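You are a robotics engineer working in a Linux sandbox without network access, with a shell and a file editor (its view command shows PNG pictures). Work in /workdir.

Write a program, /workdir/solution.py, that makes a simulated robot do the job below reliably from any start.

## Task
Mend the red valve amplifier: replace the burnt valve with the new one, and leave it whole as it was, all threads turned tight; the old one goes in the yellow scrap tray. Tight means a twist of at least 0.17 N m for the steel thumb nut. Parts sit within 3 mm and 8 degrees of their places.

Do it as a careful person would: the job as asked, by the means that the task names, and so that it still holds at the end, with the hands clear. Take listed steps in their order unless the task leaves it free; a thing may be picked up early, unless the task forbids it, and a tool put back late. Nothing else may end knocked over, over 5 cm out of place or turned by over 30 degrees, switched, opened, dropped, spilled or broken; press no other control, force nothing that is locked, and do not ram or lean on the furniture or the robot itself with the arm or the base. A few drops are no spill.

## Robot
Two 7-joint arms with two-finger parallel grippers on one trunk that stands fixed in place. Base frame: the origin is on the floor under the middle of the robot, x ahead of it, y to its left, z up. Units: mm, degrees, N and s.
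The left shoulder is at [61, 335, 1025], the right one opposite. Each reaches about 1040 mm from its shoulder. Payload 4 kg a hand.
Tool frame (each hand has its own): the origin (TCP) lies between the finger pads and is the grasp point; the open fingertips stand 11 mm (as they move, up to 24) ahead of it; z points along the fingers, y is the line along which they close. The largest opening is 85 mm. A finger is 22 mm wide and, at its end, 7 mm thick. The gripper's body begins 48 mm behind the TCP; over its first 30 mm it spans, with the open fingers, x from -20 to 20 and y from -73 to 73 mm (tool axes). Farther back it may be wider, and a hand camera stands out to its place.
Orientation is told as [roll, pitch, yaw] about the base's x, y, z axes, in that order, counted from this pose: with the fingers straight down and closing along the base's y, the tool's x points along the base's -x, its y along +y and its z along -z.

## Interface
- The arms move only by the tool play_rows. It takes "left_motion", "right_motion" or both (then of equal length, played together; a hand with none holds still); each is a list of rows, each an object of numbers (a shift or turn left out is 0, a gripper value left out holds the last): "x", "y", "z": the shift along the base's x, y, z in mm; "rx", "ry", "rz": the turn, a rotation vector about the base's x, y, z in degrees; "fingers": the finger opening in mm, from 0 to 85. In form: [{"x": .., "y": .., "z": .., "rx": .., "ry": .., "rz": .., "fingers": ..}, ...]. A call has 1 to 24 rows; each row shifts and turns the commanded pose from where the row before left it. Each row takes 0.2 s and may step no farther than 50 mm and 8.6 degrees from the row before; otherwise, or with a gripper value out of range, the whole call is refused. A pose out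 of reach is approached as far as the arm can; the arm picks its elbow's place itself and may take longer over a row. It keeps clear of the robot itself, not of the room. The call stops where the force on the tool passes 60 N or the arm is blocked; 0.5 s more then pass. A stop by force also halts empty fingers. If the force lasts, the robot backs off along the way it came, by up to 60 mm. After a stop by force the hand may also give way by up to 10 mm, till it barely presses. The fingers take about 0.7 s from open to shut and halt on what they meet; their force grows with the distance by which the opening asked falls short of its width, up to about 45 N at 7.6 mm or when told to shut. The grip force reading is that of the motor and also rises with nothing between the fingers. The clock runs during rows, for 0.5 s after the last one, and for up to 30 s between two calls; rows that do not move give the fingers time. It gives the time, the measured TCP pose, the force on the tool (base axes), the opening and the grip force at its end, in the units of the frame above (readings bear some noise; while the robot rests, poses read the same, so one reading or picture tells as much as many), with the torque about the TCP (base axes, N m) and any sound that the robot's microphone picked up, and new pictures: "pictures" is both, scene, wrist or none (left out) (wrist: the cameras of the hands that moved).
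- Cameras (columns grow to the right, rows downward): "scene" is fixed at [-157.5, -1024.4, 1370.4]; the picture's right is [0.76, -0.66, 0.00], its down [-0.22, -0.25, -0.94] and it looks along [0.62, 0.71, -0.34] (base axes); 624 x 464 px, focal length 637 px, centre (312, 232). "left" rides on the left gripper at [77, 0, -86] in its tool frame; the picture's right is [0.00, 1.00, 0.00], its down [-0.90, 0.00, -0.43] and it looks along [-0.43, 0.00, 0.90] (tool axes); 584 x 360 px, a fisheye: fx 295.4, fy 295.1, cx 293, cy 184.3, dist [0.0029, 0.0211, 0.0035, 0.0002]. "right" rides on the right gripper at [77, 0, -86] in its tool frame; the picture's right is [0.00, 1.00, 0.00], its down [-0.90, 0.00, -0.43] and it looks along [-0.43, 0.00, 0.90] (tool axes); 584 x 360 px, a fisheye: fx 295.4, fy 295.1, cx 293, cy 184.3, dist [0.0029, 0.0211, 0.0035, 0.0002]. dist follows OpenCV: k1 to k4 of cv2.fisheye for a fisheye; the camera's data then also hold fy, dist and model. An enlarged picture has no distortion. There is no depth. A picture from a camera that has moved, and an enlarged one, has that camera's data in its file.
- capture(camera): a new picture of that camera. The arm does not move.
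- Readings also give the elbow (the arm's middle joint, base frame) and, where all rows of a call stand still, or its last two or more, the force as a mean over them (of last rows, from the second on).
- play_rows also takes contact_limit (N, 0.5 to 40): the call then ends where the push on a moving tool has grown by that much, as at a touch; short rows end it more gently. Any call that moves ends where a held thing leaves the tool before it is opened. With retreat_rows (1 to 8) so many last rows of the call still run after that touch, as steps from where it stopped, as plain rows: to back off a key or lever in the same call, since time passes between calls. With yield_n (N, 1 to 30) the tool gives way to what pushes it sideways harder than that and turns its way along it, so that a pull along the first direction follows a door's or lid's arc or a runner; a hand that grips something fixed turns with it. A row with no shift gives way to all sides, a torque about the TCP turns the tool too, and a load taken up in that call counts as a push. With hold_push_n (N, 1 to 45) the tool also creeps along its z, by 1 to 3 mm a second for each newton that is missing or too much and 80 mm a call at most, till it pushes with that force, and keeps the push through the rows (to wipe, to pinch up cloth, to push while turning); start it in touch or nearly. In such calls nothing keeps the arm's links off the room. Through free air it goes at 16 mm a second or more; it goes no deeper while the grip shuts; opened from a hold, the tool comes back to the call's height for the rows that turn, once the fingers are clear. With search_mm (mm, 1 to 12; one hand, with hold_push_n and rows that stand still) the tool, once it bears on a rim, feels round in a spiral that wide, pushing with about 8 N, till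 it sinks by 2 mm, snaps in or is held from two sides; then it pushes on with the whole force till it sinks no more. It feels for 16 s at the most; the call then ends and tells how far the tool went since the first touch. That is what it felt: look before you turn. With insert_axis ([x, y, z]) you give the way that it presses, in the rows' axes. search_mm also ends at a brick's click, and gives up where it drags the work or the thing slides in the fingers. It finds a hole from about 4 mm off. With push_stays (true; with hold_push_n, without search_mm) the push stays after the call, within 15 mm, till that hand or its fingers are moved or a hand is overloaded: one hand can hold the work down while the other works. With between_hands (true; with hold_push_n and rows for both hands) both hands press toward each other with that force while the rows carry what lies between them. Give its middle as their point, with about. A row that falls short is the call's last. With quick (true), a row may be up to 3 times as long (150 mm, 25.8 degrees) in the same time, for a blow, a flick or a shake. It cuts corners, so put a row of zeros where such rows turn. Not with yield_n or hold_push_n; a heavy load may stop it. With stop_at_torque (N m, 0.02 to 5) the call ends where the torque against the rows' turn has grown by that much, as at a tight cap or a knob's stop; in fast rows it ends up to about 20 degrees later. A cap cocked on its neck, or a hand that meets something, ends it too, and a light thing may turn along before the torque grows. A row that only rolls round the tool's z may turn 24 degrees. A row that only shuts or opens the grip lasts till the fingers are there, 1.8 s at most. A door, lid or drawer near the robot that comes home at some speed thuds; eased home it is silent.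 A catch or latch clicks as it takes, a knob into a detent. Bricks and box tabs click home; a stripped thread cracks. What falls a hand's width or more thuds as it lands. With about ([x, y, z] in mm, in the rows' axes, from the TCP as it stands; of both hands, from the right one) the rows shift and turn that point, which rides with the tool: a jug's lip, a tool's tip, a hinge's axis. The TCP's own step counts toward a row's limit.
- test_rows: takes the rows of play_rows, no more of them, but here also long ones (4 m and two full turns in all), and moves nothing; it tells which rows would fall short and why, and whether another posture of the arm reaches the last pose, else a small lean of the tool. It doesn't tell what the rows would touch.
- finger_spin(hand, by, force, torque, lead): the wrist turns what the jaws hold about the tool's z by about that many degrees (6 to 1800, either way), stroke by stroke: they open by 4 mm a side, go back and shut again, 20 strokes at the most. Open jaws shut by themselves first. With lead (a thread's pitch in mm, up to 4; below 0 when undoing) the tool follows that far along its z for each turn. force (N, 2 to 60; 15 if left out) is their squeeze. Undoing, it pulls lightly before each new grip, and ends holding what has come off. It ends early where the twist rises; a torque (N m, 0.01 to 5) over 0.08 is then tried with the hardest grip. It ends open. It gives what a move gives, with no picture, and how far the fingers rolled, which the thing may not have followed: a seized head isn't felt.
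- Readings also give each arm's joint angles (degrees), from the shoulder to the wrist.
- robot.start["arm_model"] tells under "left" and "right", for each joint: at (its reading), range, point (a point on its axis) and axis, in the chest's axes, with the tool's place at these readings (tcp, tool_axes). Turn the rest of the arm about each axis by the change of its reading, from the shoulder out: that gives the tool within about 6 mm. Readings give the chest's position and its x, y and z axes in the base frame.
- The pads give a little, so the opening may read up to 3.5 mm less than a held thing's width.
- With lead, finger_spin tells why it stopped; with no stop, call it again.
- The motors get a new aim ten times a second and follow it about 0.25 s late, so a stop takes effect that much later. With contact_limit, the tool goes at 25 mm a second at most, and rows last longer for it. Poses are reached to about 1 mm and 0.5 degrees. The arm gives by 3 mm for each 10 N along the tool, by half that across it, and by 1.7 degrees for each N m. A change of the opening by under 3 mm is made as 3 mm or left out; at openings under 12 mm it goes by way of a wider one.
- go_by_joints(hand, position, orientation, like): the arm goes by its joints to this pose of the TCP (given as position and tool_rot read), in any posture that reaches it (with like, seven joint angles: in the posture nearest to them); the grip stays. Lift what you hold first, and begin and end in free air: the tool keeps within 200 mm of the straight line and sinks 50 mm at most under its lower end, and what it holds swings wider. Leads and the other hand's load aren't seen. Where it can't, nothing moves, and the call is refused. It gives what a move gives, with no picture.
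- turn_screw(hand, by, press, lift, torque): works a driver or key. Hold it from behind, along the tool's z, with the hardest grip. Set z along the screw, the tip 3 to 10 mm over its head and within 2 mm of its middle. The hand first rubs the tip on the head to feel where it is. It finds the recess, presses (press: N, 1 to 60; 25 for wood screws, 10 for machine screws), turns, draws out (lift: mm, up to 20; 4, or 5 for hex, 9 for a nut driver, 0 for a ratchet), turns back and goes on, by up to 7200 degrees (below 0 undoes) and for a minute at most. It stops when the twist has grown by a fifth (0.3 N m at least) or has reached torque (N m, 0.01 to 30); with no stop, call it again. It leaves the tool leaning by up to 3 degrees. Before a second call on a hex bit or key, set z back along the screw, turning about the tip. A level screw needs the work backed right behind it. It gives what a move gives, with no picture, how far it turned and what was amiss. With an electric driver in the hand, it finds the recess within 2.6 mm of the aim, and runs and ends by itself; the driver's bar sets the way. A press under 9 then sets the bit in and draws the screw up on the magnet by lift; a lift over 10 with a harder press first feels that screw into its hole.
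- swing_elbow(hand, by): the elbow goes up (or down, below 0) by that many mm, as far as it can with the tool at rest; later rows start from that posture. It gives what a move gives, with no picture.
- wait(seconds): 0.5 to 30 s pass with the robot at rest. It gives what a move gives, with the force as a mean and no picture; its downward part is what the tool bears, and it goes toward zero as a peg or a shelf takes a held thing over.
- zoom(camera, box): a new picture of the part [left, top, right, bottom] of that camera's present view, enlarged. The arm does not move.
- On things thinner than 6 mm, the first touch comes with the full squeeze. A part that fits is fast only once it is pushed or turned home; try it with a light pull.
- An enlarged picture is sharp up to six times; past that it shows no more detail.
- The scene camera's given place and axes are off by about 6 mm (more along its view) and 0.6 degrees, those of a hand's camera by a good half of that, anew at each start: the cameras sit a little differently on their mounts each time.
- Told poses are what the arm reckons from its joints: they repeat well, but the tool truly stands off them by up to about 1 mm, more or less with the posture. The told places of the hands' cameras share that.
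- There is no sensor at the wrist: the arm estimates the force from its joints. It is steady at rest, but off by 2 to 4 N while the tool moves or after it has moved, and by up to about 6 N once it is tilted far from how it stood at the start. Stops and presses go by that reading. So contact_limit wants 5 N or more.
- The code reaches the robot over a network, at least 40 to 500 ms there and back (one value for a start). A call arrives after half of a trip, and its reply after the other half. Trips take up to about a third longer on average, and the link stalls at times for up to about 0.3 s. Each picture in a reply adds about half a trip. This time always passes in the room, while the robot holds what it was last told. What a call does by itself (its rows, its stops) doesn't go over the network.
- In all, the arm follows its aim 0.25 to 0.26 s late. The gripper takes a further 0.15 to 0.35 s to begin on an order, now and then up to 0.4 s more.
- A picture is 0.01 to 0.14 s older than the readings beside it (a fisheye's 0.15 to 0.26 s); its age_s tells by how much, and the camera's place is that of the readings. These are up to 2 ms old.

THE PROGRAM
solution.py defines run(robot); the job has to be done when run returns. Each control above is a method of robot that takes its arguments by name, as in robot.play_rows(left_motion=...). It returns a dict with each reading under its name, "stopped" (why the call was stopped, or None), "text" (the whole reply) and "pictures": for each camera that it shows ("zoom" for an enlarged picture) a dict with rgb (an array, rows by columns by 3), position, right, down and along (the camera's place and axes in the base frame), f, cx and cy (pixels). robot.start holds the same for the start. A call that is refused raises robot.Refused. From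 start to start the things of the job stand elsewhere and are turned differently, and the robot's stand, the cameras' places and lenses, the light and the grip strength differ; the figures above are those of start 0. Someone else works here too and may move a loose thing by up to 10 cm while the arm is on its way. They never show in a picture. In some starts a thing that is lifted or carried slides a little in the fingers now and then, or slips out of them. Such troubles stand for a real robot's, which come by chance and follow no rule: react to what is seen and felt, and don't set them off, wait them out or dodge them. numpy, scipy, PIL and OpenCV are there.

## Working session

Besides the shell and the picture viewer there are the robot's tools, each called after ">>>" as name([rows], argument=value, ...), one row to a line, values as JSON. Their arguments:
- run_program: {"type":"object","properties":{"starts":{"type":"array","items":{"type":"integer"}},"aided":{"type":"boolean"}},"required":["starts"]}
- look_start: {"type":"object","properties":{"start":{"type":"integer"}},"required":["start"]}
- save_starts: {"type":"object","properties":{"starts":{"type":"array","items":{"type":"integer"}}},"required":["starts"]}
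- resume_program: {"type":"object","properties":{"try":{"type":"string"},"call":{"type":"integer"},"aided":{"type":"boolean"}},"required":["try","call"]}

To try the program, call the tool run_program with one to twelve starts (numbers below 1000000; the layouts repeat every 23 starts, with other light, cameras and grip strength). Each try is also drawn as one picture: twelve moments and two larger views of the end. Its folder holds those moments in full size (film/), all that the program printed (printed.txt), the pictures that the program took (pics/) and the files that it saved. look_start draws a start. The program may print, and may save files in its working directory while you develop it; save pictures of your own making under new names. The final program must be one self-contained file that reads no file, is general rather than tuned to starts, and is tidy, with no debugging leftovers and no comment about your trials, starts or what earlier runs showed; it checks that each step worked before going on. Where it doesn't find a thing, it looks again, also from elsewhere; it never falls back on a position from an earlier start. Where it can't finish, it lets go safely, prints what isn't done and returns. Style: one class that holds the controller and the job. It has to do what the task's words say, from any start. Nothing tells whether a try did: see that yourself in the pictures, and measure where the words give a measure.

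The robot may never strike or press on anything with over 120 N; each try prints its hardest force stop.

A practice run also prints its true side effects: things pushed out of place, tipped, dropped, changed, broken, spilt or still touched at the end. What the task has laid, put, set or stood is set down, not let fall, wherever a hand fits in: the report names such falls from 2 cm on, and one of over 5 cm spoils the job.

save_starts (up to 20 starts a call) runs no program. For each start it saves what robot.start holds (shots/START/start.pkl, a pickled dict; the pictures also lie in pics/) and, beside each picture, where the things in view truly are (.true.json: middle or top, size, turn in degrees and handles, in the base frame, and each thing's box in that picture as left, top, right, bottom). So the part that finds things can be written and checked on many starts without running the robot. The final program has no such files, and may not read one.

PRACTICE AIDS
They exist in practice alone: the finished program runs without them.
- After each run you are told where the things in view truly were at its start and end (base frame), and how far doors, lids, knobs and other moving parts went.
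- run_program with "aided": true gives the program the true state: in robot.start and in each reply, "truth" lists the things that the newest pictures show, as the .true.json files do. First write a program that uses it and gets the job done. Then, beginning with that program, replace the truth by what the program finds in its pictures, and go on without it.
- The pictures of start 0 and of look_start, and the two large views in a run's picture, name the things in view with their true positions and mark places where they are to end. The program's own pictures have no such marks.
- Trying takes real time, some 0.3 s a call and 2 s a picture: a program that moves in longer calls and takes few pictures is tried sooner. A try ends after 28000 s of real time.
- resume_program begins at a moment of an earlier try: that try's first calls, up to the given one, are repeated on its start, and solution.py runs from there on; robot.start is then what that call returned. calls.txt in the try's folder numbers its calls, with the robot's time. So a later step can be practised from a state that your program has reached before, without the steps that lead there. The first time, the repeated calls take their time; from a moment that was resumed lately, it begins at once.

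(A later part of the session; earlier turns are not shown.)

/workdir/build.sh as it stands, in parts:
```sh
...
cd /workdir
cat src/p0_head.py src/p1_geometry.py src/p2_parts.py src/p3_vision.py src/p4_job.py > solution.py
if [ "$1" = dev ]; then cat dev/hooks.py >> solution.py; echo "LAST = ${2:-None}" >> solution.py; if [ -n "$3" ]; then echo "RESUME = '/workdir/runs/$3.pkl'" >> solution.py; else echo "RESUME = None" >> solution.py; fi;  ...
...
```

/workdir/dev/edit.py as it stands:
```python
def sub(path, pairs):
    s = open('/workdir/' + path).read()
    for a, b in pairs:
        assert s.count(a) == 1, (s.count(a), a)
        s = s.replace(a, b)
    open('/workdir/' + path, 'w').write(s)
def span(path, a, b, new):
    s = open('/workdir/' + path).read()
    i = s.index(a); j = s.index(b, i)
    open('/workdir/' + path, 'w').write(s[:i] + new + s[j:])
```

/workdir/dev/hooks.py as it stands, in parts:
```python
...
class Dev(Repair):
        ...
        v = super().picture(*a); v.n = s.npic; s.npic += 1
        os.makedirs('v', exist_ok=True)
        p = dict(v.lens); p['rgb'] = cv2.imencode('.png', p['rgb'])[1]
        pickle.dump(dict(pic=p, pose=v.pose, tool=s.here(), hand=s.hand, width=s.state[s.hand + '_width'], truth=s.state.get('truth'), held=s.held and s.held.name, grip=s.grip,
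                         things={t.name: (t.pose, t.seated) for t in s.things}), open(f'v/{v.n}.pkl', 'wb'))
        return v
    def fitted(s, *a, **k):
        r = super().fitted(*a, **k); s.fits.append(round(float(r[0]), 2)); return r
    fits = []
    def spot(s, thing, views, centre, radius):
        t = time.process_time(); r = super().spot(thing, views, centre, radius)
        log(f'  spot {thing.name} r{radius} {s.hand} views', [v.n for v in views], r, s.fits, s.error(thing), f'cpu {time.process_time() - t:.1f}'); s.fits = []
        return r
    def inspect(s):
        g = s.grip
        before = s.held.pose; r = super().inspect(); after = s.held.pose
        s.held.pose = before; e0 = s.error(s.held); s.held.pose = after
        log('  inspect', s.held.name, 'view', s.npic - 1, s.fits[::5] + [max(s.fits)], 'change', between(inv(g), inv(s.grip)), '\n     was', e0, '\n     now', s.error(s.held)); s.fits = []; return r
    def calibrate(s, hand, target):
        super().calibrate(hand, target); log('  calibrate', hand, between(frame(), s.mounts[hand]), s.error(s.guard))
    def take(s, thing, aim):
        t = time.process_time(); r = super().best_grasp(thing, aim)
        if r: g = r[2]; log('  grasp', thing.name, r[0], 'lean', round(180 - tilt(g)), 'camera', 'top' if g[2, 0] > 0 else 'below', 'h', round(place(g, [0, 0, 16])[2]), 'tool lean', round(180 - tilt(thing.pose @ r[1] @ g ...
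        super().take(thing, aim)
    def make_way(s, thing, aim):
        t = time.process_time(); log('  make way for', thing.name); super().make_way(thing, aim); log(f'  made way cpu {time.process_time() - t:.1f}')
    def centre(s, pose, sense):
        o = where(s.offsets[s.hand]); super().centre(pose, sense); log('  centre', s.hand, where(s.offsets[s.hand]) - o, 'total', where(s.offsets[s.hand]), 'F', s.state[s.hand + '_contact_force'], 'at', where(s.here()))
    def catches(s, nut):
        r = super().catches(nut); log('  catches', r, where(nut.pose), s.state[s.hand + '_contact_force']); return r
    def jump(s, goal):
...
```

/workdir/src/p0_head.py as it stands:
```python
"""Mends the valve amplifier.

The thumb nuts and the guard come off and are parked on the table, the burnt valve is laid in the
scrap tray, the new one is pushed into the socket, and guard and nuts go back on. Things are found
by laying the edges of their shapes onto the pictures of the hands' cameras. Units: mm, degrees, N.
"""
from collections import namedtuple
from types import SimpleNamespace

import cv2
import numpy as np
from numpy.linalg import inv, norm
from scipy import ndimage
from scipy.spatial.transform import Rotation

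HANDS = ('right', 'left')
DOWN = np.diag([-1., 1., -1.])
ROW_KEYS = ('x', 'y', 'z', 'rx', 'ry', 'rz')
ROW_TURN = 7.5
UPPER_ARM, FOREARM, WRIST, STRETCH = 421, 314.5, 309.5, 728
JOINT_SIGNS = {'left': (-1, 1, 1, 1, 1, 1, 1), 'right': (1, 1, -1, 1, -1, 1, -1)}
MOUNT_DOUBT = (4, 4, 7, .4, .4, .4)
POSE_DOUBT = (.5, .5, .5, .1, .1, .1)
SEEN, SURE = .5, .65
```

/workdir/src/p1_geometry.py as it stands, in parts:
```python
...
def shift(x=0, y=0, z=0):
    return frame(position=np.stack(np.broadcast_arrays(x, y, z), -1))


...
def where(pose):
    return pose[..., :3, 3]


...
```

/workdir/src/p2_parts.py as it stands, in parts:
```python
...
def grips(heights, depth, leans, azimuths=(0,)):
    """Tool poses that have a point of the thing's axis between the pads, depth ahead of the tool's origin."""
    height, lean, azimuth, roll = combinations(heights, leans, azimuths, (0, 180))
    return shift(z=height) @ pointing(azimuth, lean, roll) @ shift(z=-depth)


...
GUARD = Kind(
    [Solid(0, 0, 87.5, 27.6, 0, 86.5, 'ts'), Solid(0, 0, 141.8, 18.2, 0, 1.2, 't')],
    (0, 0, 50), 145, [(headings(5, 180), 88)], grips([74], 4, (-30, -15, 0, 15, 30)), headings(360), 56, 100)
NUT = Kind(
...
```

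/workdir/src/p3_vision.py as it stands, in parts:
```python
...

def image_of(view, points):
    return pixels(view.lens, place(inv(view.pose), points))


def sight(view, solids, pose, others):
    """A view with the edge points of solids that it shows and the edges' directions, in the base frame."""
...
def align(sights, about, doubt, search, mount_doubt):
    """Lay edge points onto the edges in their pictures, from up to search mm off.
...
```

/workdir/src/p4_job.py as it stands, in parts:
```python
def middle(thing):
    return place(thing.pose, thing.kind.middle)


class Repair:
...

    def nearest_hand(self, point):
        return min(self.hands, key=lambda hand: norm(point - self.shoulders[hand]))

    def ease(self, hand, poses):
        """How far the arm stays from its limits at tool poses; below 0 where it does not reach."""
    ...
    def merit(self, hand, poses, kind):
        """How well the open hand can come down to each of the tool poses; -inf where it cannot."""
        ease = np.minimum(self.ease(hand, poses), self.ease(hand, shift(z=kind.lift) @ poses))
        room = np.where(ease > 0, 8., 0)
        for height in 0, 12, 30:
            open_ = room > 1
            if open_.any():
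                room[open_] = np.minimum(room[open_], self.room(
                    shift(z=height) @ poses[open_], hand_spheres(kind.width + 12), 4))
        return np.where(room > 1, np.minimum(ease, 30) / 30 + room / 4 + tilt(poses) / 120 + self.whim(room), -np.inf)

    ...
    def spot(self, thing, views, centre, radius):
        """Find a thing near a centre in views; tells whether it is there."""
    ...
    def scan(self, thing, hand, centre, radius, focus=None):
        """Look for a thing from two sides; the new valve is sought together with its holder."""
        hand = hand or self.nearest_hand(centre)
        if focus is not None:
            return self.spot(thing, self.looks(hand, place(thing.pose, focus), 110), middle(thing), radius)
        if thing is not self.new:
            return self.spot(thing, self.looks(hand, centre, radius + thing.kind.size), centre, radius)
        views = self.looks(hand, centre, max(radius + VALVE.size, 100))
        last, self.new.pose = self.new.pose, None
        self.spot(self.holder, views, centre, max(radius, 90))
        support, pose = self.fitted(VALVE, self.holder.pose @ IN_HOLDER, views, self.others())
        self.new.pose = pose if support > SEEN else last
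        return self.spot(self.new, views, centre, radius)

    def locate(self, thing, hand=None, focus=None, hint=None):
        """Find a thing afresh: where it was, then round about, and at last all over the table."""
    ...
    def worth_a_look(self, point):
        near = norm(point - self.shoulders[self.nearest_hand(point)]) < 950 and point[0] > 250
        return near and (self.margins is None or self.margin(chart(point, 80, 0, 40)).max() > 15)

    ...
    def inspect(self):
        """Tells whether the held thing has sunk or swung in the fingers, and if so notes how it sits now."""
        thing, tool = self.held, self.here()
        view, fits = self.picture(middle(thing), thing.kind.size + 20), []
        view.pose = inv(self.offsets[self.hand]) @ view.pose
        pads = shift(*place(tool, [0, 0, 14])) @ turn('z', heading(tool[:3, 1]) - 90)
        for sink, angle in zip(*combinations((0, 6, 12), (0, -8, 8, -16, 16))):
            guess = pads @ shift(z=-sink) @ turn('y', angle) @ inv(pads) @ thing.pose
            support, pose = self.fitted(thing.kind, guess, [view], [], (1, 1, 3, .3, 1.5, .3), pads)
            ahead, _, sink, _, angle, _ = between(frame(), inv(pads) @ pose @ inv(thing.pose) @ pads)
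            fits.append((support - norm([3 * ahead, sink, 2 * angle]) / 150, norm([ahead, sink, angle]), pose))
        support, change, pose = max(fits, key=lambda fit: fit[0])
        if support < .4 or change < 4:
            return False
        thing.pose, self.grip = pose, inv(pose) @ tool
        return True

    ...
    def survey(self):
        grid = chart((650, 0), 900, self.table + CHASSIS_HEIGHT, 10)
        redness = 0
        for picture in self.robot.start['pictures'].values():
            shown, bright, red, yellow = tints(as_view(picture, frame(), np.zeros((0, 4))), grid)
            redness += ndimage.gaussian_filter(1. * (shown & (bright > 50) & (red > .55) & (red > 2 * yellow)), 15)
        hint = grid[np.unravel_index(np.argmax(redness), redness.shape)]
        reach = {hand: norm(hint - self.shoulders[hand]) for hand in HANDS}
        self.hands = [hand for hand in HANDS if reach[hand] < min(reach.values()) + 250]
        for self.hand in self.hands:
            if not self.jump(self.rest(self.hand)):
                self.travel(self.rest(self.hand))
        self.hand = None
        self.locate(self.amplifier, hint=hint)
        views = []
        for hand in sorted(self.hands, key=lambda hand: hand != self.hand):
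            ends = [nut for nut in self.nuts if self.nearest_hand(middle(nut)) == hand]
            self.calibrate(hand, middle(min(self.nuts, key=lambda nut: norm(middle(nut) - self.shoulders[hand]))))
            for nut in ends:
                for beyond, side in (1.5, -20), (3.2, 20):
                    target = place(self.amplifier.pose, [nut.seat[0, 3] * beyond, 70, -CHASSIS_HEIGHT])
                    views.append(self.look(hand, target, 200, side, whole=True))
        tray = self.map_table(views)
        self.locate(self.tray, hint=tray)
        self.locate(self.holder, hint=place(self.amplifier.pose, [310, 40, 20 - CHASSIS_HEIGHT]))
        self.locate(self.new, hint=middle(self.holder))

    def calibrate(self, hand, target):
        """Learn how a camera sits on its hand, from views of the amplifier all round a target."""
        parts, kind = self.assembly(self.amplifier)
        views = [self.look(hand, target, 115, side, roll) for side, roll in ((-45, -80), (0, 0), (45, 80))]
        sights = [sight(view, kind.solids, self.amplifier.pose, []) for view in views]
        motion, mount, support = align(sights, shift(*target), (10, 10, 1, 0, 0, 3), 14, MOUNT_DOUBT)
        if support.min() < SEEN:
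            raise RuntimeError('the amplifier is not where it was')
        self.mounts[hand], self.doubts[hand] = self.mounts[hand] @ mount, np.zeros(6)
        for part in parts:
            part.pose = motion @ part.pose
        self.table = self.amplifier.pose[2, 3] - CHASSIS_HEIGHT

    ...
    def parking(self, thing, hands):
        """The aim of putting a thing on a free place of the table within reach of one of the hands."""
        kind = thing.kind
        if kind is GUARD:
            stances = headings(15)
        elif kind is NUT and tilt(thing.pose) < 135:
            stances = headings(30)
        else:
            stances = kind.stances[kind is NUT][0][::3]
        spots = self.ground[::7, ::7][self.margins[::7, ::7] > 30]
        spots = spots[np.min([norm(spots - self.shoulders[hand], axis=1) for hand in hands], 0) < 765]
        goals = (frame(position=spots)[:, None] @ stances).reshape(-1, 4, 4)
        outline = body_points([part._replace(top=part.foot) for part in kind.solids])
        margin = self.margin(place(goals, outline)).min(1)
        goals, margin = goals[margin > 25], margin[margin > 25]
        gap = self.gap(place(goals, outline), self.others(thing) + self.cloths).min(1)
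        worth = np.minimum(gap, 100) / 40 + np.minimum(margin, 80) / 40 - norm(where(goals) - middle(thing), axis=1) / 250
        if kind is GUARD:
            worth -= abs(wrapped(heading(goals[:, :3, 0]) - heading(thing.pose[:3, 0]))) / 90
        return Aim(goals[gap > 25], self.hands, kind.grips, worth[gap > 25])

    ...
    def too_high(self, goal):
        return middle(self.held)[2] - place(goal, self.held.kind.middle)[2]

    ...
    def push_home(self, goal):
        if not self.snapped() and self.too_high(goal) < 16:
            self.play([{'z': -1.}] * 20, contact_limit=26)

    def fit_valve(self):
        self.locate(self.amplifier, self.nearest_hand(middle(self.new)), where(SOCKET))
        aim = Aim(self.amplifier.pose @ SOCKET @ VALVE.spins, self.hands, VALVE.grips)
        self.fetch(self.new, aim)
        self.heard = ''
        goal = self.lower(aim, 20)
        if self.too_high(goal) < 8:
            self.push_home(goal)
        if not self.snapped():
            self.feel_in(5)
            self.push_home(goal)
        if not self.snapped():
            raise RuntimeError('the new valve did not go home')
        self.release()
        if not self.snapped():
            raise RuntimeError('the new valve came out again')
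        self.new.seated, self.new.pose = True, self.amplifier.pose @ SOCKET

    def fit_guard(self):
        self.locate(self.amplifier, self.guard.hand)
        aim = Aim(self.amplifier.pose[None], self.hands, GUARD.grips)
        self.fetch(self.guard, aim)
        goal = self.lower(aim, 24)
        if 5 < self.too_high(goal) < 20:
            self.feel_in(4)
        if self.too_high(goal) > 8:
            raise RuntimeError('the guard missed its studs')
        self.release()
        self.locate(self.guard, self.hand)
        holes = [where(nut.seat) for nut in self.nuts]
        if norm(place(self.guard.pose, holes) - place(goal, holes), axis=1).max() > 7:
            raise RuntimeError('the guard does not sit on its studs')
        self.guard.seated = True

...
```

```bash
cd /workdir && cat > /tmp/e.py <<'EOF'
exec(open('/workdir/dev/edit.py').read())
span('src/p4_job.py', "        sights = [sight(view, kind.solids, self.amplifier.pose, []) for view in views]\n        motion, mount", "        self.table = self.amplifier.pose[2, 3]", '''        fits = []
        for along in MOUNT_GUESSES:
            pose, mount = self.amplifier.pose, shift(z=along)
            for search in 14, 2:
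                sights = [sight(remounted(view, mount), kind.solids, pose, []) for view in views]
                motion, change, support = align(sights, shift(*target), (10, 10, 1, 0, 0, 3), search, MOUNT_DOUBT)
                pose, mount = motion @ pose, mount @ change
            fits.append((support.mean(), pose, mount))
        support, pose, mount = max(fits, key=lambda fit: fit[0])
        if support < SURE:
            raise RuntimeError(f'the views of the {hand} hand do not agree')
        self.mounts[hand], self.doubts[hand] = self.mounts[hand] @ mount, np.zeros(6)
        for part in parts:
            part.pose = pose @ part.seat
''')
sub('src/p0_head.py', [("POSE_DOUBT = (", "MOUNT_GUESSES = (0, -9, 9)\nPOSE_DOUBT = (")])
sub('src/p3_vision.py', [("def image_of(view, points):", '''def remounted(view, mount):
    return SimpleNamespace(**{**vars(view), 'pose': view.pose @ mount})


def image_of(view, points):''')])
sub('src/p4_job.py', [
("        for self.hand in self.hands:\n            if not self.jump", "        for self.hand in self.hands:\n            if any(self.doubts[self.hand]):\n                self.mounts[self.hand] = shift(z=MOUNT_GUESSES[self.attempt % 3])\n            if not self.jump"),
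("        ease = np.minimum(self.ease(hand, poses), self.ease(hand, shift(z=kind.lift) @ poses))\n        room = np.where(ease > 0, 8., 0)\n",
 "        ease = np.minimum(self.ease(hand, poses), self.ease(hand, shift(z=kind.lift) @ poses) + 5)\n        room = np.where(ease > -5, 8., 0)\n"),
("        spots = spots[np.min([norm(spots - self.shoulders[hand], axis=1) for hand in hands], 0) < 765]\n", "        spots = spots[self.reach(hands, spots) < 765]\n"),
("        if kind is GUARD:\n            worth -= abs", "        worth -= np.maximum(self.reach(hands, where(goals)) - 660, 0) / 50\n        if kind is GUARD:\n            worth -= abs"),
("    def nearest_hand(self, point):\n", "    def reach(self, hands, points):\n        return np.min([norm(points - self.shoulders[hand], axis=-1) for hand in hands], 0)\n\n    def nearest_hand(self, point):\n"),
("        near = norm(point - self.shoulders[self.nearest_hand(point)]) < 950 and point[0] > 250\n", "        near = self.reach(self.hands, point) < 950 and point[0] > 250\n"),
("        reach = {hand: norm(hint - self.shoulders[hand]) for hand in HANDS}\n        self.hands = [hand for hand in HANDS if reach[hand] < min(reach.values()) + 250]\n",
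 "        self.hands = [hand for hand in HANDS if self.reach([hand], hint) < self.reach(HANDS, hint) + 250]\n"),
("    def fit_guard(self):\n        self.locate(self.amplifier, self.guard.hand)\n", "    def fit_guard(self):\n        if self.held is None:\n            self.locate(self.amplifier, self.guard.hand)\n"),
("        if self.too_high(goal) < 8:\n            self.push_home(goal)", "        if self.too_high(goal) < 9.5:\n            self.push_home(goal)"),
("if support < .4 or change < 4:", "if support < .4 or change < 5:"),
("        self.spot(self.holder, views, centre, max(radius, 90))\n", "        if norm(middle(self.holder) - centre) < radius + 65:\n            self.spot(self.holder, views, centre, max(radius, 90))\n"),
])
sub('src/p2_parts.py', [("grips([74], 4, (-30, -15, 0, 15, 30))", "grips([66], 4, range(-45, 46, 15))")])
EOF
python /tmp/e.py; ./build.sh dev; (python dev/dry.py $(cd runs; ls -d 027_start* 022_start{6,9,12,17,21} ) > /tmp/b1.txt & python dev/dry.py $(cd runs; ls -d 025_start{46,48,51,61,64,66}) > /tmp/b2.txt; wait); cat /tmp/b1.txt /tmp/b2.txt | grep "guard\|rows\|^[a-zN]" | sed 's/  */ /g' | tr '\n' ' ' | sed 's/cpu [0-9.]*/\n/g' | sed 's/\.[0-9]*//g; s/ take guard/T/g; s/ put guard/P/g' | cut -c1-260
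```

```text
1451 solution.py
T right [623 -9 864] lean 0 ease 34 P [ 597 -591 798] lean 0 ease 97 T right [ 597 -591 818] lean 0 ease 97 P [623 -9 844] lean 0 ease 34 022_start12 rows 2870 
 T right [ 619 -118 865] lean 0 ease 92 P [ 664 -592 799] lean 0 ease 60 T right [ 664 -592 819] lean 0 ease 60 P [ 619 -118 844] lean 0 ease 92 022_start17 rows 2948 
 T right [612 -0 865 ] lean 0 ease 64 P [ 657 -518 799 ] lean 0 ease 94 T right [ 657 -518 819 ] lean 0 ease 94 P [612 -0 845] lean 0 ease 64 022_start21 rows 2849 
 T right [576 2 864] lean 0 ease 91 P [ 691 -505 798] lean 0 ease 65 T right [ 691 -505 818] lean 0 ease 65 P [576 2 844] lean 0 ease 92 022_start6 rows 2944 
 T right [591 37 866] lean 0 ease 37 P [ 600 -574 800] lean 0 ease 97 T right [ 600 -574 820] lean 0 ease 97 P [591 37 845] lean 0 ease 37 022_start9 rows 2943 
 T right [598 38 866] lean 0 ease 54 P [ 607 -590 799] lean 0 ease 87 T right [ 607 -590 819] lean 0 ease 87 P [598 38 845] lean 0 ease 54 027_start49 rows 2901 
 T right [640 -56 867] lean 0 ease 64 P [ 685 -574 801] lean 0 ease 48 T right [ 685 -574 821] lean 0 ease 48 P [640 -56 847] lean 0 ease 64 027_start54 rows 2845 
 T right [584 30 865] lean 0 ease 69 P [ 663 -598 799] lean 0 ease 59 T right [ 663 -598 819] lean 0 ease 59 P [584 30 845 ] lean 0 ease 69 027_start57 rows 2981 
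 T right [577 20 866 ] lean 0 ease 80 P [ 587 -632 799 ] lean 0 ease 37 T right [ 587 -632 819 ] lean 0 ease 37 P [577 20 845] lean 0 ease 80 027_start59 rows 2972 
 T right [629 40 865] lean 15 ease 54 P [ 742 -429 799] lean 15 ease 81 T right [ 741 -430 819] lean 15 ease 81 P [628 41 845] lean 15 ease 54 027_start65 rows 2945 
 T right [603 38 866 ] lean 0 ease 41 P [ 647 -537 799 ] lean 0 ease 95 T right [ 647 -537 819 ] lean 0 ease 95 P [603 38 845] lean 0 ease 41 027_start68 rows 2958 
 T right [660 41 865] lean 30 ease 75 P [ 740 -470 799 ] lean 30 ease 65 T right [ 739 -472 818] lean 30 ease 65 P [660 43 845] lean 30 ease 75 027_start70 rows 2951 
 T right [651 46 865] lean 30 ease 50 P [ 624 -457 799 ] lean 30 ease 35 T right [ 625 -459 819] lean 30 ease 35 P [651 48 845] lean 30 ease 50 027_start73 rows 2950 
 T right [599 36 865] lean 0 ease 41 P [ 642 -574 799] lean 0 ease 90 T right [ 642 -574 819] lean 0 ease 90 P [599 36 845] lean 0 ease 41 027_start76 rows 2874 
 T right [ 532 -369 865] lean 0 ease 97 P [ 213 -841 799] lean 0 ease 70 T right [ 213 -841 819] lean 0 ease 70 P [ 532 -369 845] lean 0 ease 97 027_start79 rows 2895 
 T right [608 -25 865] lean 0 ease 78 P [ 688 -500 799] lean 0 ease 67 T right [ 688 -500 819] lean 0 ease 67 P [608 -25 845] lean 0 ease 78 027_start83 rows 2843 
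 T right [ 668 -103 865] lean 0 ease 67 P [ 712 -521 799] lean 0 ease 43 T right [ 712 -521 819] lean 0 ease 43 P [ 668 -103 845] lean 0 ease 67 027_start85 rows 2877 
 T right [619 -22 865] lean 0 ease 68 P [ 664 -608 799] lean 0 ease 54 T right [ 664 -608 819] lean 0 ease 54 P [619 -22 844] lean 0 ease 68 025_start46 rows 2896 
 T right [624 28 866] lean 15 ease 75 P [ 704 -518 800] lean 15 ease 64 T right [ 703 -519 820] lean 15 ease 64 P [624 29 846 ] lean 15 ease 75 025_start48 rows 2866 
 T right [653 25 865] lean 15 ease 54 P [ 733 -522 799 ] lean 15 ease 58 T right [ 733 -522 819] lean 15 ease 58 P [653 26 845] lean 15 ease 54 025_start51 rows 2884 
 T right [550 67 867] lean 0 ease 75 P [ 630 -547 800] lean 0 ease 46 T right [ 630 -547 820] lean 0 ease 46 P [550 67 846] lean 0 ease 75 025_start61 rows 2990 
 T right [ 464 -369 864] lean 0 ease 95 P [ 75 -738 798] lean 0 ease 43 T right [ 75 -738 818] lean 0 ease 43 P [ 464 -369 844] lean 0 ease 95 025_start64 rows 2828 
 T right [595 21 867] lean 0 ease 66 P [ 710 -495 800] lean 0 ease 49 T right [ 710 -495 820] lean 0 ease 49 P [595 21 846] lean 0 ease 66 025_start66 rows 2870 
 /workdir/solution.py:609: UserWarning: Gimbal lock detected. Setting third angle to zero since it is not possible to uniquely determine all angles.
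  stopped = self.call('play_rows', **{self.hand + '_motion': rows[first:first + 24]}, **options)['stopped']
```

```bash
cd /workdir && ls && wc -l src/* && cat build.sh && cat src/p0_head* src/p1_geometry*
```

```text
__pycache__
build.sh
dev
dv.py
mont.py
pics
runs
shots
solution.py
src
start0
sv.py
tools_layout.py
v.py
   26 src/p0_head.py
  107 src/p1_geometry.py
   69 src/p2_parts.py
  278 src/p3_vision.py
  859 src/p4_job.py
 1339 total
#!/bin/bash
# build.sh            -> final ; build.sh dev [LAST] [RESUME]
cd /workdir
cat src/p0_head.py src/p1_geometry.py src/p2_parts.py src/p3_vision.py src/p4_job.py > solution.py
if [ "$1" = dev ]; then cat dev/hooks.py >> solution.py; echo "LAST = ${2:-None}" >> solution.py; if [ -n "$3" ]; then echo "RESUME = '/workdir/runs/$3.pkl'" >> solution.py; else echo "RESUME = None" >> solution.py; fi; [ -f dev/extra.py ] && cat dev/extra.py >> solution.py; fi
python -m py_compile solution.py && wc -l solution.py
"""Mends the valve amplifier.

The thumb nuts and the guard come off and are parked on the table, the burnt valve is laid in the
scrap tray, the new one is pushed into the socket, and guard and nuts go back on. Things are found
by laying the edges of their shapes onto the pictures of the hands' cameras. Units: mm, degrees, N.
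"""
from collections import namedtuple
from types import SimpleNamespace

import cv2
import numpy as np
from numpy.linalg import inv, norm
from scipy import ndimage
from scipy.spatial.transform import Rotation

HANDS = ('right', 'left')
DOWN = np.diag([-1., 1., -1.])
ROW_KEYS = ('x', 'y', 'z', 'rx', 'ry', 'rz')
ROW_TURN = 7.5
UPPER_ARM, FOREARM, WRIST, STRETCH = 421, 314.5, 309.5, 728
JOINT_SIGNS = {'left': (-1, 1, 1, 1, 1, 1, 1), 'right': (1, 1, -1, 1, -1, 1, -1)}
MOUNT_DOUBT = (4, 4, 7, .4, .4, .4)
MOUNT_GUESSES = (0, -9, 9)
POSE_DOUBT = (.5, .5, .5, .1, .1, .1)
SEEN, SURE = .5, .65

# ---------------------------------------------------------------- geometry
# A pose is a 4 x 4 matrix; the helpers also take stacks of poses.

def frame(rotation=np.eye(3), position=(0, 0, 0)):
    rotation, position = np.asarray(rotation, float), np.asarray(position, float)
    pose = np.zeros(np.broadcast_shapes(rotation.shape[:-2], position.shape[:-1]) + (4, 4))
    pose[..., :3, :3], pose[..., :3, 3], pose[..., 3, 3] = rotation, position, 1
    return pose


def shift(x=0, y=0, z=0):
    return frame(position=np.stack(np.broadcast_arrays(x, y, z), -1))


def turn(axis, degrees):
    """A turn about 'x', 'y' or 'z'."""
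    angle = np.radians(degrees)
    pose = frame(position=np.zeros(np.shape(angle) + (3,)))
    i, j = {'x': (1, 2), 'y': (2, 0), 'z': (0, 1)}[axis]
    pose[..., i, i] = pose[..., j, j] = np.cos(angle)
    pose[..., j, i], pose[..., i, j] = np.sin(angle), -np.sin(angle)
    return pose


def nudge(six):
    """A small motion: three shifts in mm and a rotation vector in degrees."""
    return frame(Rotation.from_rotvec(six[3:], degrees=True).as_matrix(), six[:3])


def place(pose, points):
    return np.asarray(points, float) @ np.swapaxes(pose[..., :3, :3], -1, -2) + (
        pose[..., :3, 3] if pose.ndim == 2 else pose[..., None, :3, 3])


def where(pose):
    return pose[..., :3, 3]


def between(a, b):
    """The shift and the rotation vector, in base axes, that lead from a to b."""
    rotation = Rotation.from_matrix(b[:3, :3] @ a[:3, :3].T)
    return np.r_[where(b) - where(a), rotation.as_rotvec(degrees=True)]


def heading(vector):
    return np.degrees(np.arctan2(vector[..., 1], vector[..., 0]))


def tilt(pose):
    """How far the z axis of a pose is from upright."""
    return np.degrees(np.arccos(np.clip(pose[..., 2, 2], -1, 1)))


def wrapped(degrees):
    return (degrees + 180) % 360 - 180


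def pointing(azimuth, lean, roll):
    """The tool leaning out of straight down toward an azimuth; roll 180 has the camera on top."""
    return turn('z', azimuth) @ turn('y', -np.asarray(lean)) @ frame(DOWN) @ turn('z', roll)


def combinations(*ranges):
    return [values.ravel() for values in np.meshgrid(*ranges, indexing='ij')]


def sweep(a, b, step, extra_roll=0):
    """Poses from a to b: the tool's z swings the shortest way while the tool rolls about it."""
    swing = Rotation.align_vectors([b[:3, 2]], [a[:3, 2]])[0]
    rest = (swing.as_matrix() @ a[:3, :3]).T @ b[:3, :3]
    roll = heading(rest[:, 0])
    roll -= 360 * extra_roll * (1 if roll > 0 else -1)
    angle = np.hypot(np.degrees(swing.magnitude()), roll)
    count = int(np.ceil(max(norm(where(b) - where(a)) / step, angle / ROW_TURN, 1)))
    part = np.arange(1, count + 1) / count
    rotation = Rotation.from_rotvec(np.outer(part, swing.as_rotvec())).as_matrix() @ a[:3, :3]
    return frame(rotation, where(a) + np.outer(part, where(b) - where(a))) @ turn('z', part * roll)


def as_rows(start, poses):
    steps = [between(a, b) for a, b in zip([start, *poses[:-1]], poses)]
    return [dict(zip(ROW_KEYS, map(float, step))) for step in steps]


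def posture(hand, shoulder, poses, swivel):
    """Joint angles for tool poses, with the elbow swung outward from the top by swivel degrees.

    Also gives the line from the shoulder to the wrist."""
    side = 1 if hand == 'left' else -1
    span = where(poses) - WRIST * poses[..., :3, 2] - shoulder
    stretch = norm(span, axis=-1, keepdims=True)
    along = span / stretch
    outward = np.cross([0, 0, 1], along)
    outward /= norm(outward, axis=-1, keepdims=True)
    upward = np.cross(along, outward)
    ahead = np.clip((UPPER_ARM ** 2 - FOREARM ** 2 + stretch ** 2) / (2 * stretch), -UPPER_ARM, UPPER_ARM - 1)
    swivel = np.radians(swivel)
    upper = ahead * along + np.sqrt(UPPER_ARM ** 2 - ahead ** 2) * (
        np.cos(swivel) * upward + side * np.sin(swivel) * outward)
    link, angles = frame(), []
    for direction in upper, span - upper, poses[..., :3, 2]:
        local = np.einsum('...ji,...j->...i', link[..., :3, :3], direction)
        bend = np.degrees(np.arctan2(norm(local[..., :2], axis=-1), local[..., 2]))
        link = link @ turn('z', heading(local)) @ turn('y', bend)
        angles += [heading(local), bend]
    angles.append(heading(np.einsum('...ji,...j->...i', link[..., :3, :3], poses[..., :3, 0])) + 180)
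    return wrapped(np.stack(angles, -1) * JOINT_SIGNS[hand]), span
```

```bash
cd /workdir && cat src/p2_parts* src/p3_vision*
```

```text
# ---------------------------------------------------------------- the parts
# A solid stands upright in its thing's frame. It has a middle, half widths, and a rounding of its
# corners and of its top; it shows the edges of its top, foot and sides that 'tfs' names.
Solid = namedtuple('Solid', 'x y a b foot top shows corner dome', defaults=('', 0, 0))
# A kind of thing has grips (tool poses in its frame), spins that leave it the same, and stances
# in which it rests on a level surface, each with the height at which its outline then lies.
Kind = namedtuple('Kind', 'solids middle size stances grips spins width lift', defaults=(None,) * 4)
# An aim names the poses to which a thing may go, the hands and grips that may take it there, and each goal's worth.
Aim = namedtuple('Aim', 'goals hands grips worth', defaults=(0,))


def cylinder(x, y, radius, foot, top, shows='', dome=0):
    return Solid(x, y, radius, radius, foot, top, shows, radius, dome)


def moved(solids, pose):
    x, y, z = where(pose)
    return [part._replace(x=part.x + x, y=part.y + y, foot=part.foot + z, top=part.top + z) for part in solids]


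def headings(step, span=360):
    return turn('z', np.arange(0, span, step))


def lying(radius, length):
    return shift(z=radius) @ headings(6) @ turn('y', 90) @ shift(z=-length / 2), radius


def grips(heights, depth, leans, azimuths=(0,)):
    """Tool poses that have a point of the thing's axis between the pads, depth ahead of the tool's origin."""
    height, lean, azimuth, roll = combinations(heights, leans, azimuths, (0, 180))
    return shift(z=height) @ pointing(azimuth, lean, roll) @ shift(z=-depth)


TABLE_HEIGHT, CHASSIS_HEIGHT, TRAY_FLOOR = 750, 46, 4
STUD_X, STUD_HEIGHT, FLANGE = 126, 14, 3
SOCKET, IN_HOLDER = shift(46, 0, 1.5), shift(z=14)
THREAD, STROKE, TIGHT = 5, 68, .25

CHASSIS = Solid(0, 35.6, 159, 84.1, -CHASSIS_HEIGHT, -2, 't')
AMPLIFIER = Kind(
    [CHASSIS, Solid(-10, -54, 95, 9, -36, -10), cylinder(-8, 88, 12, 0, 52),
     Solid(75, 90.3, 43.4, 12.5, 0, 50.8, 't'), Solid(75, 90, 33, 23, 0, 44),
     Solid(-85, 90.3, 35.3, 12.5, 0, 42.9, 't'), Solid(-85, 90, 27, 23, 0, 37),
     cylinder(-STUD_X, 0, 2.5, 0, STUD_HEIGHT), cylinder(STUD_X, 0, 2.5, 0, STUD_HEIGHT),
     cylinder(-20, 0, 11.5, 0, 62), cylinder(-60, 0, 11.5, 0, 62),
     cylinder(46, 0, 17, 0, 11.6, 't'), cylinder(46, 0, 9.5, 0, 11.6, 't')],
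    (0, 35, 0), 200, [(shift(z=CHASSIS_HEIGHT) @ headings(4), CHASSIS_HEIGHT)])
GUARD = Kind(
    [Solid(0, 0, 87.5, 27.6, 0, 86.5, 'ts'), Solid(0, 0, 141.8, 18.2, 0, 1.2, 't')],
    (0, 0, 50), 145, [(headings(5, 180), 88)], grips([66], 4, range(-45, 46, 15)), headings(360), 56, 100)
NUT = Kind(
    [cylinder(0, 0, 12.5, 6, 15.8, 'tfs'), cylinder(0, 0, 6.5, 0, 6, 'f'), cylinder(0, 0, 2.8, 0, 15.8, 'tf')],
    (0, 0, 8), 20, [(headings(360), 16), lying(12, 22), (shift(z=5) @ headings(15) @ turn('y', 50), 15),
                    (shift(z=16)[None] @ turn('x', 180), 10)],
    np.r_[grips([8], 18, [0]), grips([11], 17, (45, 135))], headings(15), 24, 50)
VALVE = Kind(
    [cylinder(0, 0, 15.8, 11.6, 28.6, 'tfs'), cylinder(0, 0, 14.9, 28.6, 79.8, 'ts', 14.9),
     cylinder(0, 0, 8.9, 0, 11.6, 's')],
    (0, 0, 39.5), 45, [lying(15.5, 79), (headings(360), 28)], grips((45, 52), 16, range(0, 91, 15)), headings(15), 30, 60)
HOLDER = Kind(
    [Solid(0, 0, 27.6, 27.6, 0, 24, 't')],
    (0, 0, 20), 45, [(headings(8, 90), 25)], grips([18], 12, (-20, 0, 20), (0, 90)), headings(360), 55, 40)
TRAY = Kind(
    [Solid(0, 0, 62, 72, 0, TRAY_FLOOR)] + [Solid(x, 0, 1.3, 66, 0, 30, 't') for x in (-61.2, 61.2)]
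    + [Solid(0, y, 56, 1.3, 0, 30, 't') for y in (-71.2, 71.2)],
    (0, 0, 20), 100, [(headings(5, 180), 30)])


# ---------------------------------------------------------------- shapes

def distance(solids, points):
    """The signed distance from points to the nearest of the solids, all in one frame."""
    nearest = np.full(points.shape[:-1], np.inf, np.float32)
    x, y, z = np.moveaxis(points.astype(np.float32), -1, 0)
    for part in solids:
        across, along = abs(x - part.x) - (part.a - part.corner), abs(y - part.y) - (part.b - part.corner)
        wall = np.hypot(across.clip(0), along.clip(0)) + np.maximum(across, along).clip(None, 0)
        wall = wall - part.corner + part.dome
        end = np.maximum(part.foot - z, z - part.top + part.dome)
        gap = np.hypot(wall.clip(0), end.clip(0)) + np.maximum(wall, end).clip(None, 0) - part.dome
        nearest = np.minimum(nearest, gap)
    return nearest


def edges(part, eye):
    """The rims and the outline of a solid as seen from an eye, as pairs of end points."""
    arc = np.linspace(0, 90, 8 if part.corner else 1) + np.arange(0, 360, 90)[:, None]
    signs = np.array([[1, 1], [-1, 1], [-1, -1], [1, -1]])[:, None]
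    ring = signs * [part.a - part.corner, part.b - part.corner] + [part.x, part.y]
    ring = (ring + part.corner * np.stack([np.cos(np.radians(arc)), np.sin(np.radians(arc))], -1)).reshape(-1, 2)
    ring = ring[norm(np.roll(ring, -1, 0) - ring, axis=1) > .01]
    side = np.roll(ring, -1, 0) - ring
    facing = ((eye[:2] - ring) * side[:, ::-1] * [1, -1]).sum(1) > 0
    upright = (facing != np.roll(facing, 1)) | (part.corner == 0)
    foot, top = (np.c_[ring, np.full(len(ring), z)] for z in (part.foot, part.top - part.dome))
    loops = [foot, top]
    if part.dome:
        centre = np.array([part.x, part.y, part.top - part.dome])
        near = part.dome / norm(eye - centre)
        toward = Rotation.align_vectors([eye - centre], [[0, 0, 1]])[0]
        circle = turn('z', np.arange(0, 360, 12))[:, :3, 0] * np.sqrt(1 - near ** 2) + [0, 0, near]
        loops[1] = centre + part.dome * toward.apply(circle)
    lines = {'t': np.stack([loops[1], np.roll(loops[1], -1, 0)], 1),
             'f': np.stack([loops[0], np.roll(loops[0], -1, 0)], 1),
             's': np.stack([foot[upright], top[upright]], 1)}
    return np.concatenate([lines[kind] for kind in part.shows])


def samples(solids, eye, count):
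    """Points along the edges of each solid that the solids do not hide, and the edges' directions."""
    found = []
    for lines in filter(len, (edges(part, eye) for part in solids if part.shows)):
        length = norm(lines[:, 1] - lines[:, 0], axis=1)
        ends = np.cumsum(length)
        marks = np.arange(.5, ends[-1], np.clip(ends[-1] / count, 1, norm(eye) / 50))
        index = np.searchsorted(ends, marks)
        directions = (lines[index, 1] - lines[index, 0]) / length[index, None]
        found.append(np.c_[lines[index, 1] - directions * (ends[index] - marks)[:, None], directions])
    points, directions = np.hsplit(np.concatenate(found), 2)
    shown = ~hidden(solids, points, eye) & (distance(solids, points) > -.3)
    return points[shown], directions[shown]


def hidden(solids, points, eye):
    rays = eye - points
    rays /= norm(rays, axis=1, keepdims=True)
    steps = np.r_[1, 2, 3.5, 5:30:3, 32:130:7]
    return (distance(solids, points[:, None] + rays[:, None] * steps[:, None]) < -.35).any(1)


def body_points(solids):
    """Points that fill the solids."""
    found = []
    for part in solids:
        limits = (part.x - part.a, part.x + part.a), (part.y - part.b, part.y + part.b), (part.foot, part.top)
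        points = np.transpose(combinations(*(np.linspace(a, b, int((b - a) / 22) + 3) for a, b in limits)))
        found.append(points[distance([part], points) < .1])
    return np.concatenate(found)


def hand_spheres(width):
    """The gripper with its camera and the wrist as spheres in the tool frame: x, y, z, radius."""
    half, tip = width / 2, fingertip(width)
    side = [(x, half + 3.75, tip - back, 3.75) for x in (-7.5, 0, 7.5) for back in (3.5, 10, 17)]
    side += [(x, half + y, tip, 0) for x in (-11, 11) for y in (.5, 7)]
    side += [(x, half + y, tip - back, r) for x in (-5, 5) for y, back, r in ((7, 26, 7), (9, 38, 9))]
    side += [(x, y, z, 12) for x in (-7, 7) for y, z in
             ((half + 20, tip - 52), (half / 2 + 38, -48), (55, -68), (25, -48), (35, -68))]
    middle = [(0, 0, -68, 20), (0, 0, -100, 42), (0, 0, -130, 46), (0, 0, -160, 52), (0, 0, -200, 50),
              (0, 0, -250, 55), (0, 0, -WRIST, 62), (82, 0, -96, 26), (60, 0, -125, 28), (40, 0, -150, 32)]
    return np.concatenate([side, np.multiply(side, [1, -1, 1, 1]), middle])


def fingertip(width):
    """How far the fingertips stand ahead of the tool's origin."""
    return np.sqrt(57.5 ** 2 - (width / 2 - 5.5) ** 2) - 33


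# ---------------------------------------------------------------- pictures

def pixels(lens, points):
    """Where points, given in the camera's frame, show in its picture."""
    x, y, z = np.moveaxis(points, -1, 0)
    if lens.get('dist') is None:
        scale = 1 / np.maximum(z, 1)
    else:
        off_axis = np.hypot(x, y) + 1e-6
        angle = np.arctan2(off_axis, z)
        scale = angle * np.polyval([*lens['dist'][::-1], 1], angle ** 2) / off_axis
    return np.stack([lens['cx'] + lens['f'] * x * scale, lens['cy'] + lens.get('fy', lens['f']) * y * scale], -1)


def lookup(image, uv):
    """The image's values at any array of pixel places; 0 outside of it."""
    flat = uv.reshape(-1, 2).astype(np.float32) - .5
    grid = np.resize(flat, (len(flat) // 2048 + 1, 2048, 2))
    values = cv2.remap(image, grid, None, cv2.INTER_LINEAR)
    return values.reshape(-1, image.shape[2])[:len(flat)].reshape(uv.shape[:-1] + image.shape[2:])


def inside(view, uv, border):
    return ((uv > border) & (uv < np.array(view.image.shape[1::-1]) - border)).all(-1)


def edge_field(image):
    """The direction of the edges as a double angle, about 1 long on clear ones."""
    smooth = np.log(cv2.GaussianBlur(image, (0, 0), 1.2) + 12)
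    gx, gy = (cv2.Sobel(smooth, -1, *order) / 8 for order in ((1, 0), (0, 1)))
    field = np.dstack([(gx ** 2 - gy ** 2).sum(2), 2 * (gx * gy).sum(2)])
    return field / (norm(field, axis=2, keepdims=True) + .04 ** 2)


def edge_offsets(image, uv, normals, reach):
    """How far along its normal each point lies from the likeliest edge, and how clear that edge is."""
    span = int(np.clip(reach * 1.5, 3, 60))
    steps = np.arange(-span - 2., span + 3)
    lines = uv[:, None] + steps[:, None] * normals[:, None]
    left, right = (lookup(image, lines + side * normals[:, None, ::-1] * [1, -1]) for side in (-1.2, 1.2))
    profile = (left + right) / 2
    slope = norm(profile[:, 2:] - profile[:, :-2], axis=2) / 2
    askew = norm(left - right, axis=2)[:, 2:-2] / 2.4
    before, peak, after = slope[:, :-2], slope[:, 1:-1], slope[:, 2:]
    contrast = (peak - 1.5 * askew).clip(0) / (norm(profile[:, 2:-2], axis=2) + 40)
    clear = contrast ** 2 / (contrast ** 2 + .015 ** 2) * (peak >= before) * (peak > after)
    offsets = steps[2:-2] + (after - before) / np.maximum(4 * peak - 2 * before - 2 * after, 1e-3) * (clear > 0)
    best = np.argmax(clear * contrast ** .25 * np.exp(-(offsets / reach) ** 2), 1)
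    return offsets[np.arange(len(uv)), best], clear[np.arange(len(uv)), best]


def camera_pose(picture):
    return frame(np.c_[picture['right'], picture['down'], picture['along']], picture['position'])


def as_view(picture, mount, spheres):
    """A picture made ready for measuring, with a mask of what the robot's own spheres leave free."""
    pose = camera_pose(picture) @ mount
    free = np.ones(picture['rgb'].shape[:2] + (1,), np.float32)
    centres = place(inv(pose), spheres[:, :3])
    for centre, radius in zip(centres, spheres[:, 3] + 3):
        if centre[2] > radius + 15:
            toward = Rotation.align_vectors([centre], [[0, 0, 1]])[0]
            rim = centre + toward.apply(turn('z', np.arange(0, 360, 30))[:, :3, 0]) * radius
            cv2.fillConvexPoly(free, pixels(picture, rim).clip(-5000, 5000).astype(np.int32), 0)
    return SimpleNamespace(lens=picture, pose=pose, free=free, fields={}, image=picture['rgb'].astype(np.float32))


def remounted(view, mount):
    return SimpleNamespace(**{**vars(view), 'pose': view.pose @ mount})


def image_of(view, points):
    return pixels(view.lens, place(inv(view.pose), points))


def sight(view, solids, pose, others):
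    """A view with the edge points of solids that it shows and the edges' directions, in the base frame."""
    eye = where(view.pose)
    points, directions = samples(solids, place(inv(pose), eye), 100)
    points, directions = place(pose, points), directions @ pose[:3, :3].T
    uv = image_of(view, points)
    crosswise = norm(np.cross(points - eye, directions), axis=1) > .3 * norm(points - eye, axis=1)
    shown = inside(view, uv, 8) & (lookup(view.free, uv)[:, 0] > .9) & crosswise
    for other in others:
        local = inv(other.pose)
        shown &= ~hidden(other.kind.solids, place(local, points), place(local, eye))
    return view, points[shown], directions[shown]


def normals_in_picture(tangents):
    return tangents[..., ::-1] * [1, -1] / (norm(tangents, axis=-1, keepdims=True) + 1e-9)


def agreement(view, uv, normals, blur):
    """How well the picture's edges run across the normals, for each row of pixel places."""
    if blur not in view.fields:
        view.fields[blur] = cv2.GaussianBlur(edge_field(view.image) * view.free, (0, 0), blur)
    x, y = normals.T
    return lookup(view.fields[blur], uv).reshape(len(uv), -1) @ np.c_[x * x - y * y, 2 * x * y].ravel()


def align(sights, about, doubt, search, mount_doubt):
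    """Lay edge points onto the edges in their pictures, from up to search mm off.

    The points move together, about a frame and by about the doubt of each of its six freedoms; each
    view may move a little, and all of them with their camera on its mount. Gives the points' motion,
    the camera's motion, and for each view the share of its points that then lie on an edge."""
    doubts = np.array([doubt, mount_doubt] + [POSE_DOUBT] * len(sights), float)
    guess = np.zeros(doubts.shape)

    def project(view, points, values):
        return pixels(view.lens, place(inv(view.pose @ nudge(values[6:])) @ about @ nudge(values[:6]) @ inv(about), points))

    for stage, reach in enumerate([search, 3, 3, 2, 1.5, 1, 1]):
        table = []
        for number, (view, points, directions) in enumerate(sights):
            shares = np.zeros((2, len(doubts)))
            shares[0, 0] = shares[1, 1] = shares[1, 2 + number] = 1
            values = (shares @ (guess * doubts)).ravel()
            uv = project(view, points, values)
            normals = normals_in_picture(project(view, points + directions, values) - uv)
            scale = view.lens['f'] / norm(where(about) - where(view.pose))
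            window = max(scale * (reach if stage else 3), 1.5)
            if stage:
                offsets, clear = edge_offsets(view.image, uv, normals, window)
            else:
                blur = max(1, round(scale))
                shifts = np.transpose(combinations(*[np.arange(-reach * scale, reach * scale, blur)] * 2))
                best = np.argmax(agreement(view, uv + shifts[:, None], normals, blur))
                offsets, clear = normals @ shifts[best], np.ones(len(uv))
            slopes = [((project(view, points, values + .01 * unit) - uv) * normals).sum(1) / .01 for unit in np.eye(12)]
            slopes = np.einsum('kin,kp,pi->npi', np.reshape(slopes, (2, 6, -1)), shares, doubts)
            table.append(np.c_[slopes.reshape(len(uv), -1) / window, offsets / window, clear, 0 * clear + number])
        table = np.concatenate(table)
        slopes, (offsets, clear, number) = table[:, :-3], table[:, -3:].T
        step = np.zeros(guess.size)
        for width in (1, .7, .5, .35, .25) if stage else (10,):
            weighted = slopes.T * clear / (1 + ((offsets - slopes @ step) / width) ** 2) ** 2
            step = np.linalg.solve(weighted @ slopes + np.eye(guess.size), weighted @ offsets - guess.ravel())
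        guess += step.reshape(-1, 6)
    motions = list(map(nudge, guess * doubts))
    hits = clear * (abs(offsets - slopes @ step) < .7)
    support = [hits[number == k].mean() for k in range(len(sights))]
    return about @ motions[0] @ inv(about), motions[1], np.array(support)


def chart(centre, radius, height, cell):
    """A square grid of points on a level plane."""
    steps = np.arange(-radius, radius + cell, cell)
    return np.dstack(np.broadcast_arrays(centre[0] + steps, centre[1] + steps[:, None], height))


def from_above(view, grid):
    """A view redrawn on a grid, and where it shows that grid."""
    uv = image_of(view, grid)
    return lookup(view.image, uv), lookup(view.free, uv)[..., 0] * inside(view, uv, 5)


def tints(view, grid):
    """For a grid: where a view shows it, its brightness, and the logarithms of red to green and green to blue."""
    picture, shown = from_above(view, grid)
    red, green, blue = np.moveaxis(np.log(picture + 5), 2, 0)
    return shown > .9, picture.max(2), red - green, green - blue


def seek(kind, stances, height, views, centre, radius):
    """The poses near a centre at which a kind's outline at some height fits the views best."""
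    cell, half = max(kind.size / 35, 1), min(kind.size, 35) + 5
    grid = chart(centre, radius + half * cell, height, cell)
    pictures, shown = zip(*(from_above(view, grid) for view in views))
    field = sum(edge_field(picture) * part[..., None] for picture, part in zip(pictures, shown))
    field = cv2.GaussianBlur(field / np.maximum(sum(shown), 1)[..., None], (0, 0), 1)
    scores = []
    for stance in stances:
        points, directions = samples(kind.solids, place(inv(stance), [0, 0, 5000]), 300)
        points, (x, y, _) = place(stance, points), stance[:3, :3] @ directions.T
        level = abs(points[:, 2] - height) < 10
        template = np.zeros((2 * half + 1, 2 * half + 1, 2), np.float32)
        columns, rows = np.round(points[level, :2] / cell + half).astype(int).T
        template[rows, columns] = np.c_[y * y - x * x, -2 * x * y][level]
        scores.append(cv2.matchTemplate(field, template, cv2.TM_CCORR) / (norm(template, axis=2).sum() + 1))
    scores = np.array(scores)
    peaks = np.argwhere(scores == ndimage.maximum_filter(scores, (5, 9, 9), mode='wrap'))
    peaks = peaks[np.argsort(-scores[tuple(peaks.T)])[:40]]
    return [shift(*grid[row + half, column + half, :2]) @ stances[k] for k, row, column in peaks]
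```

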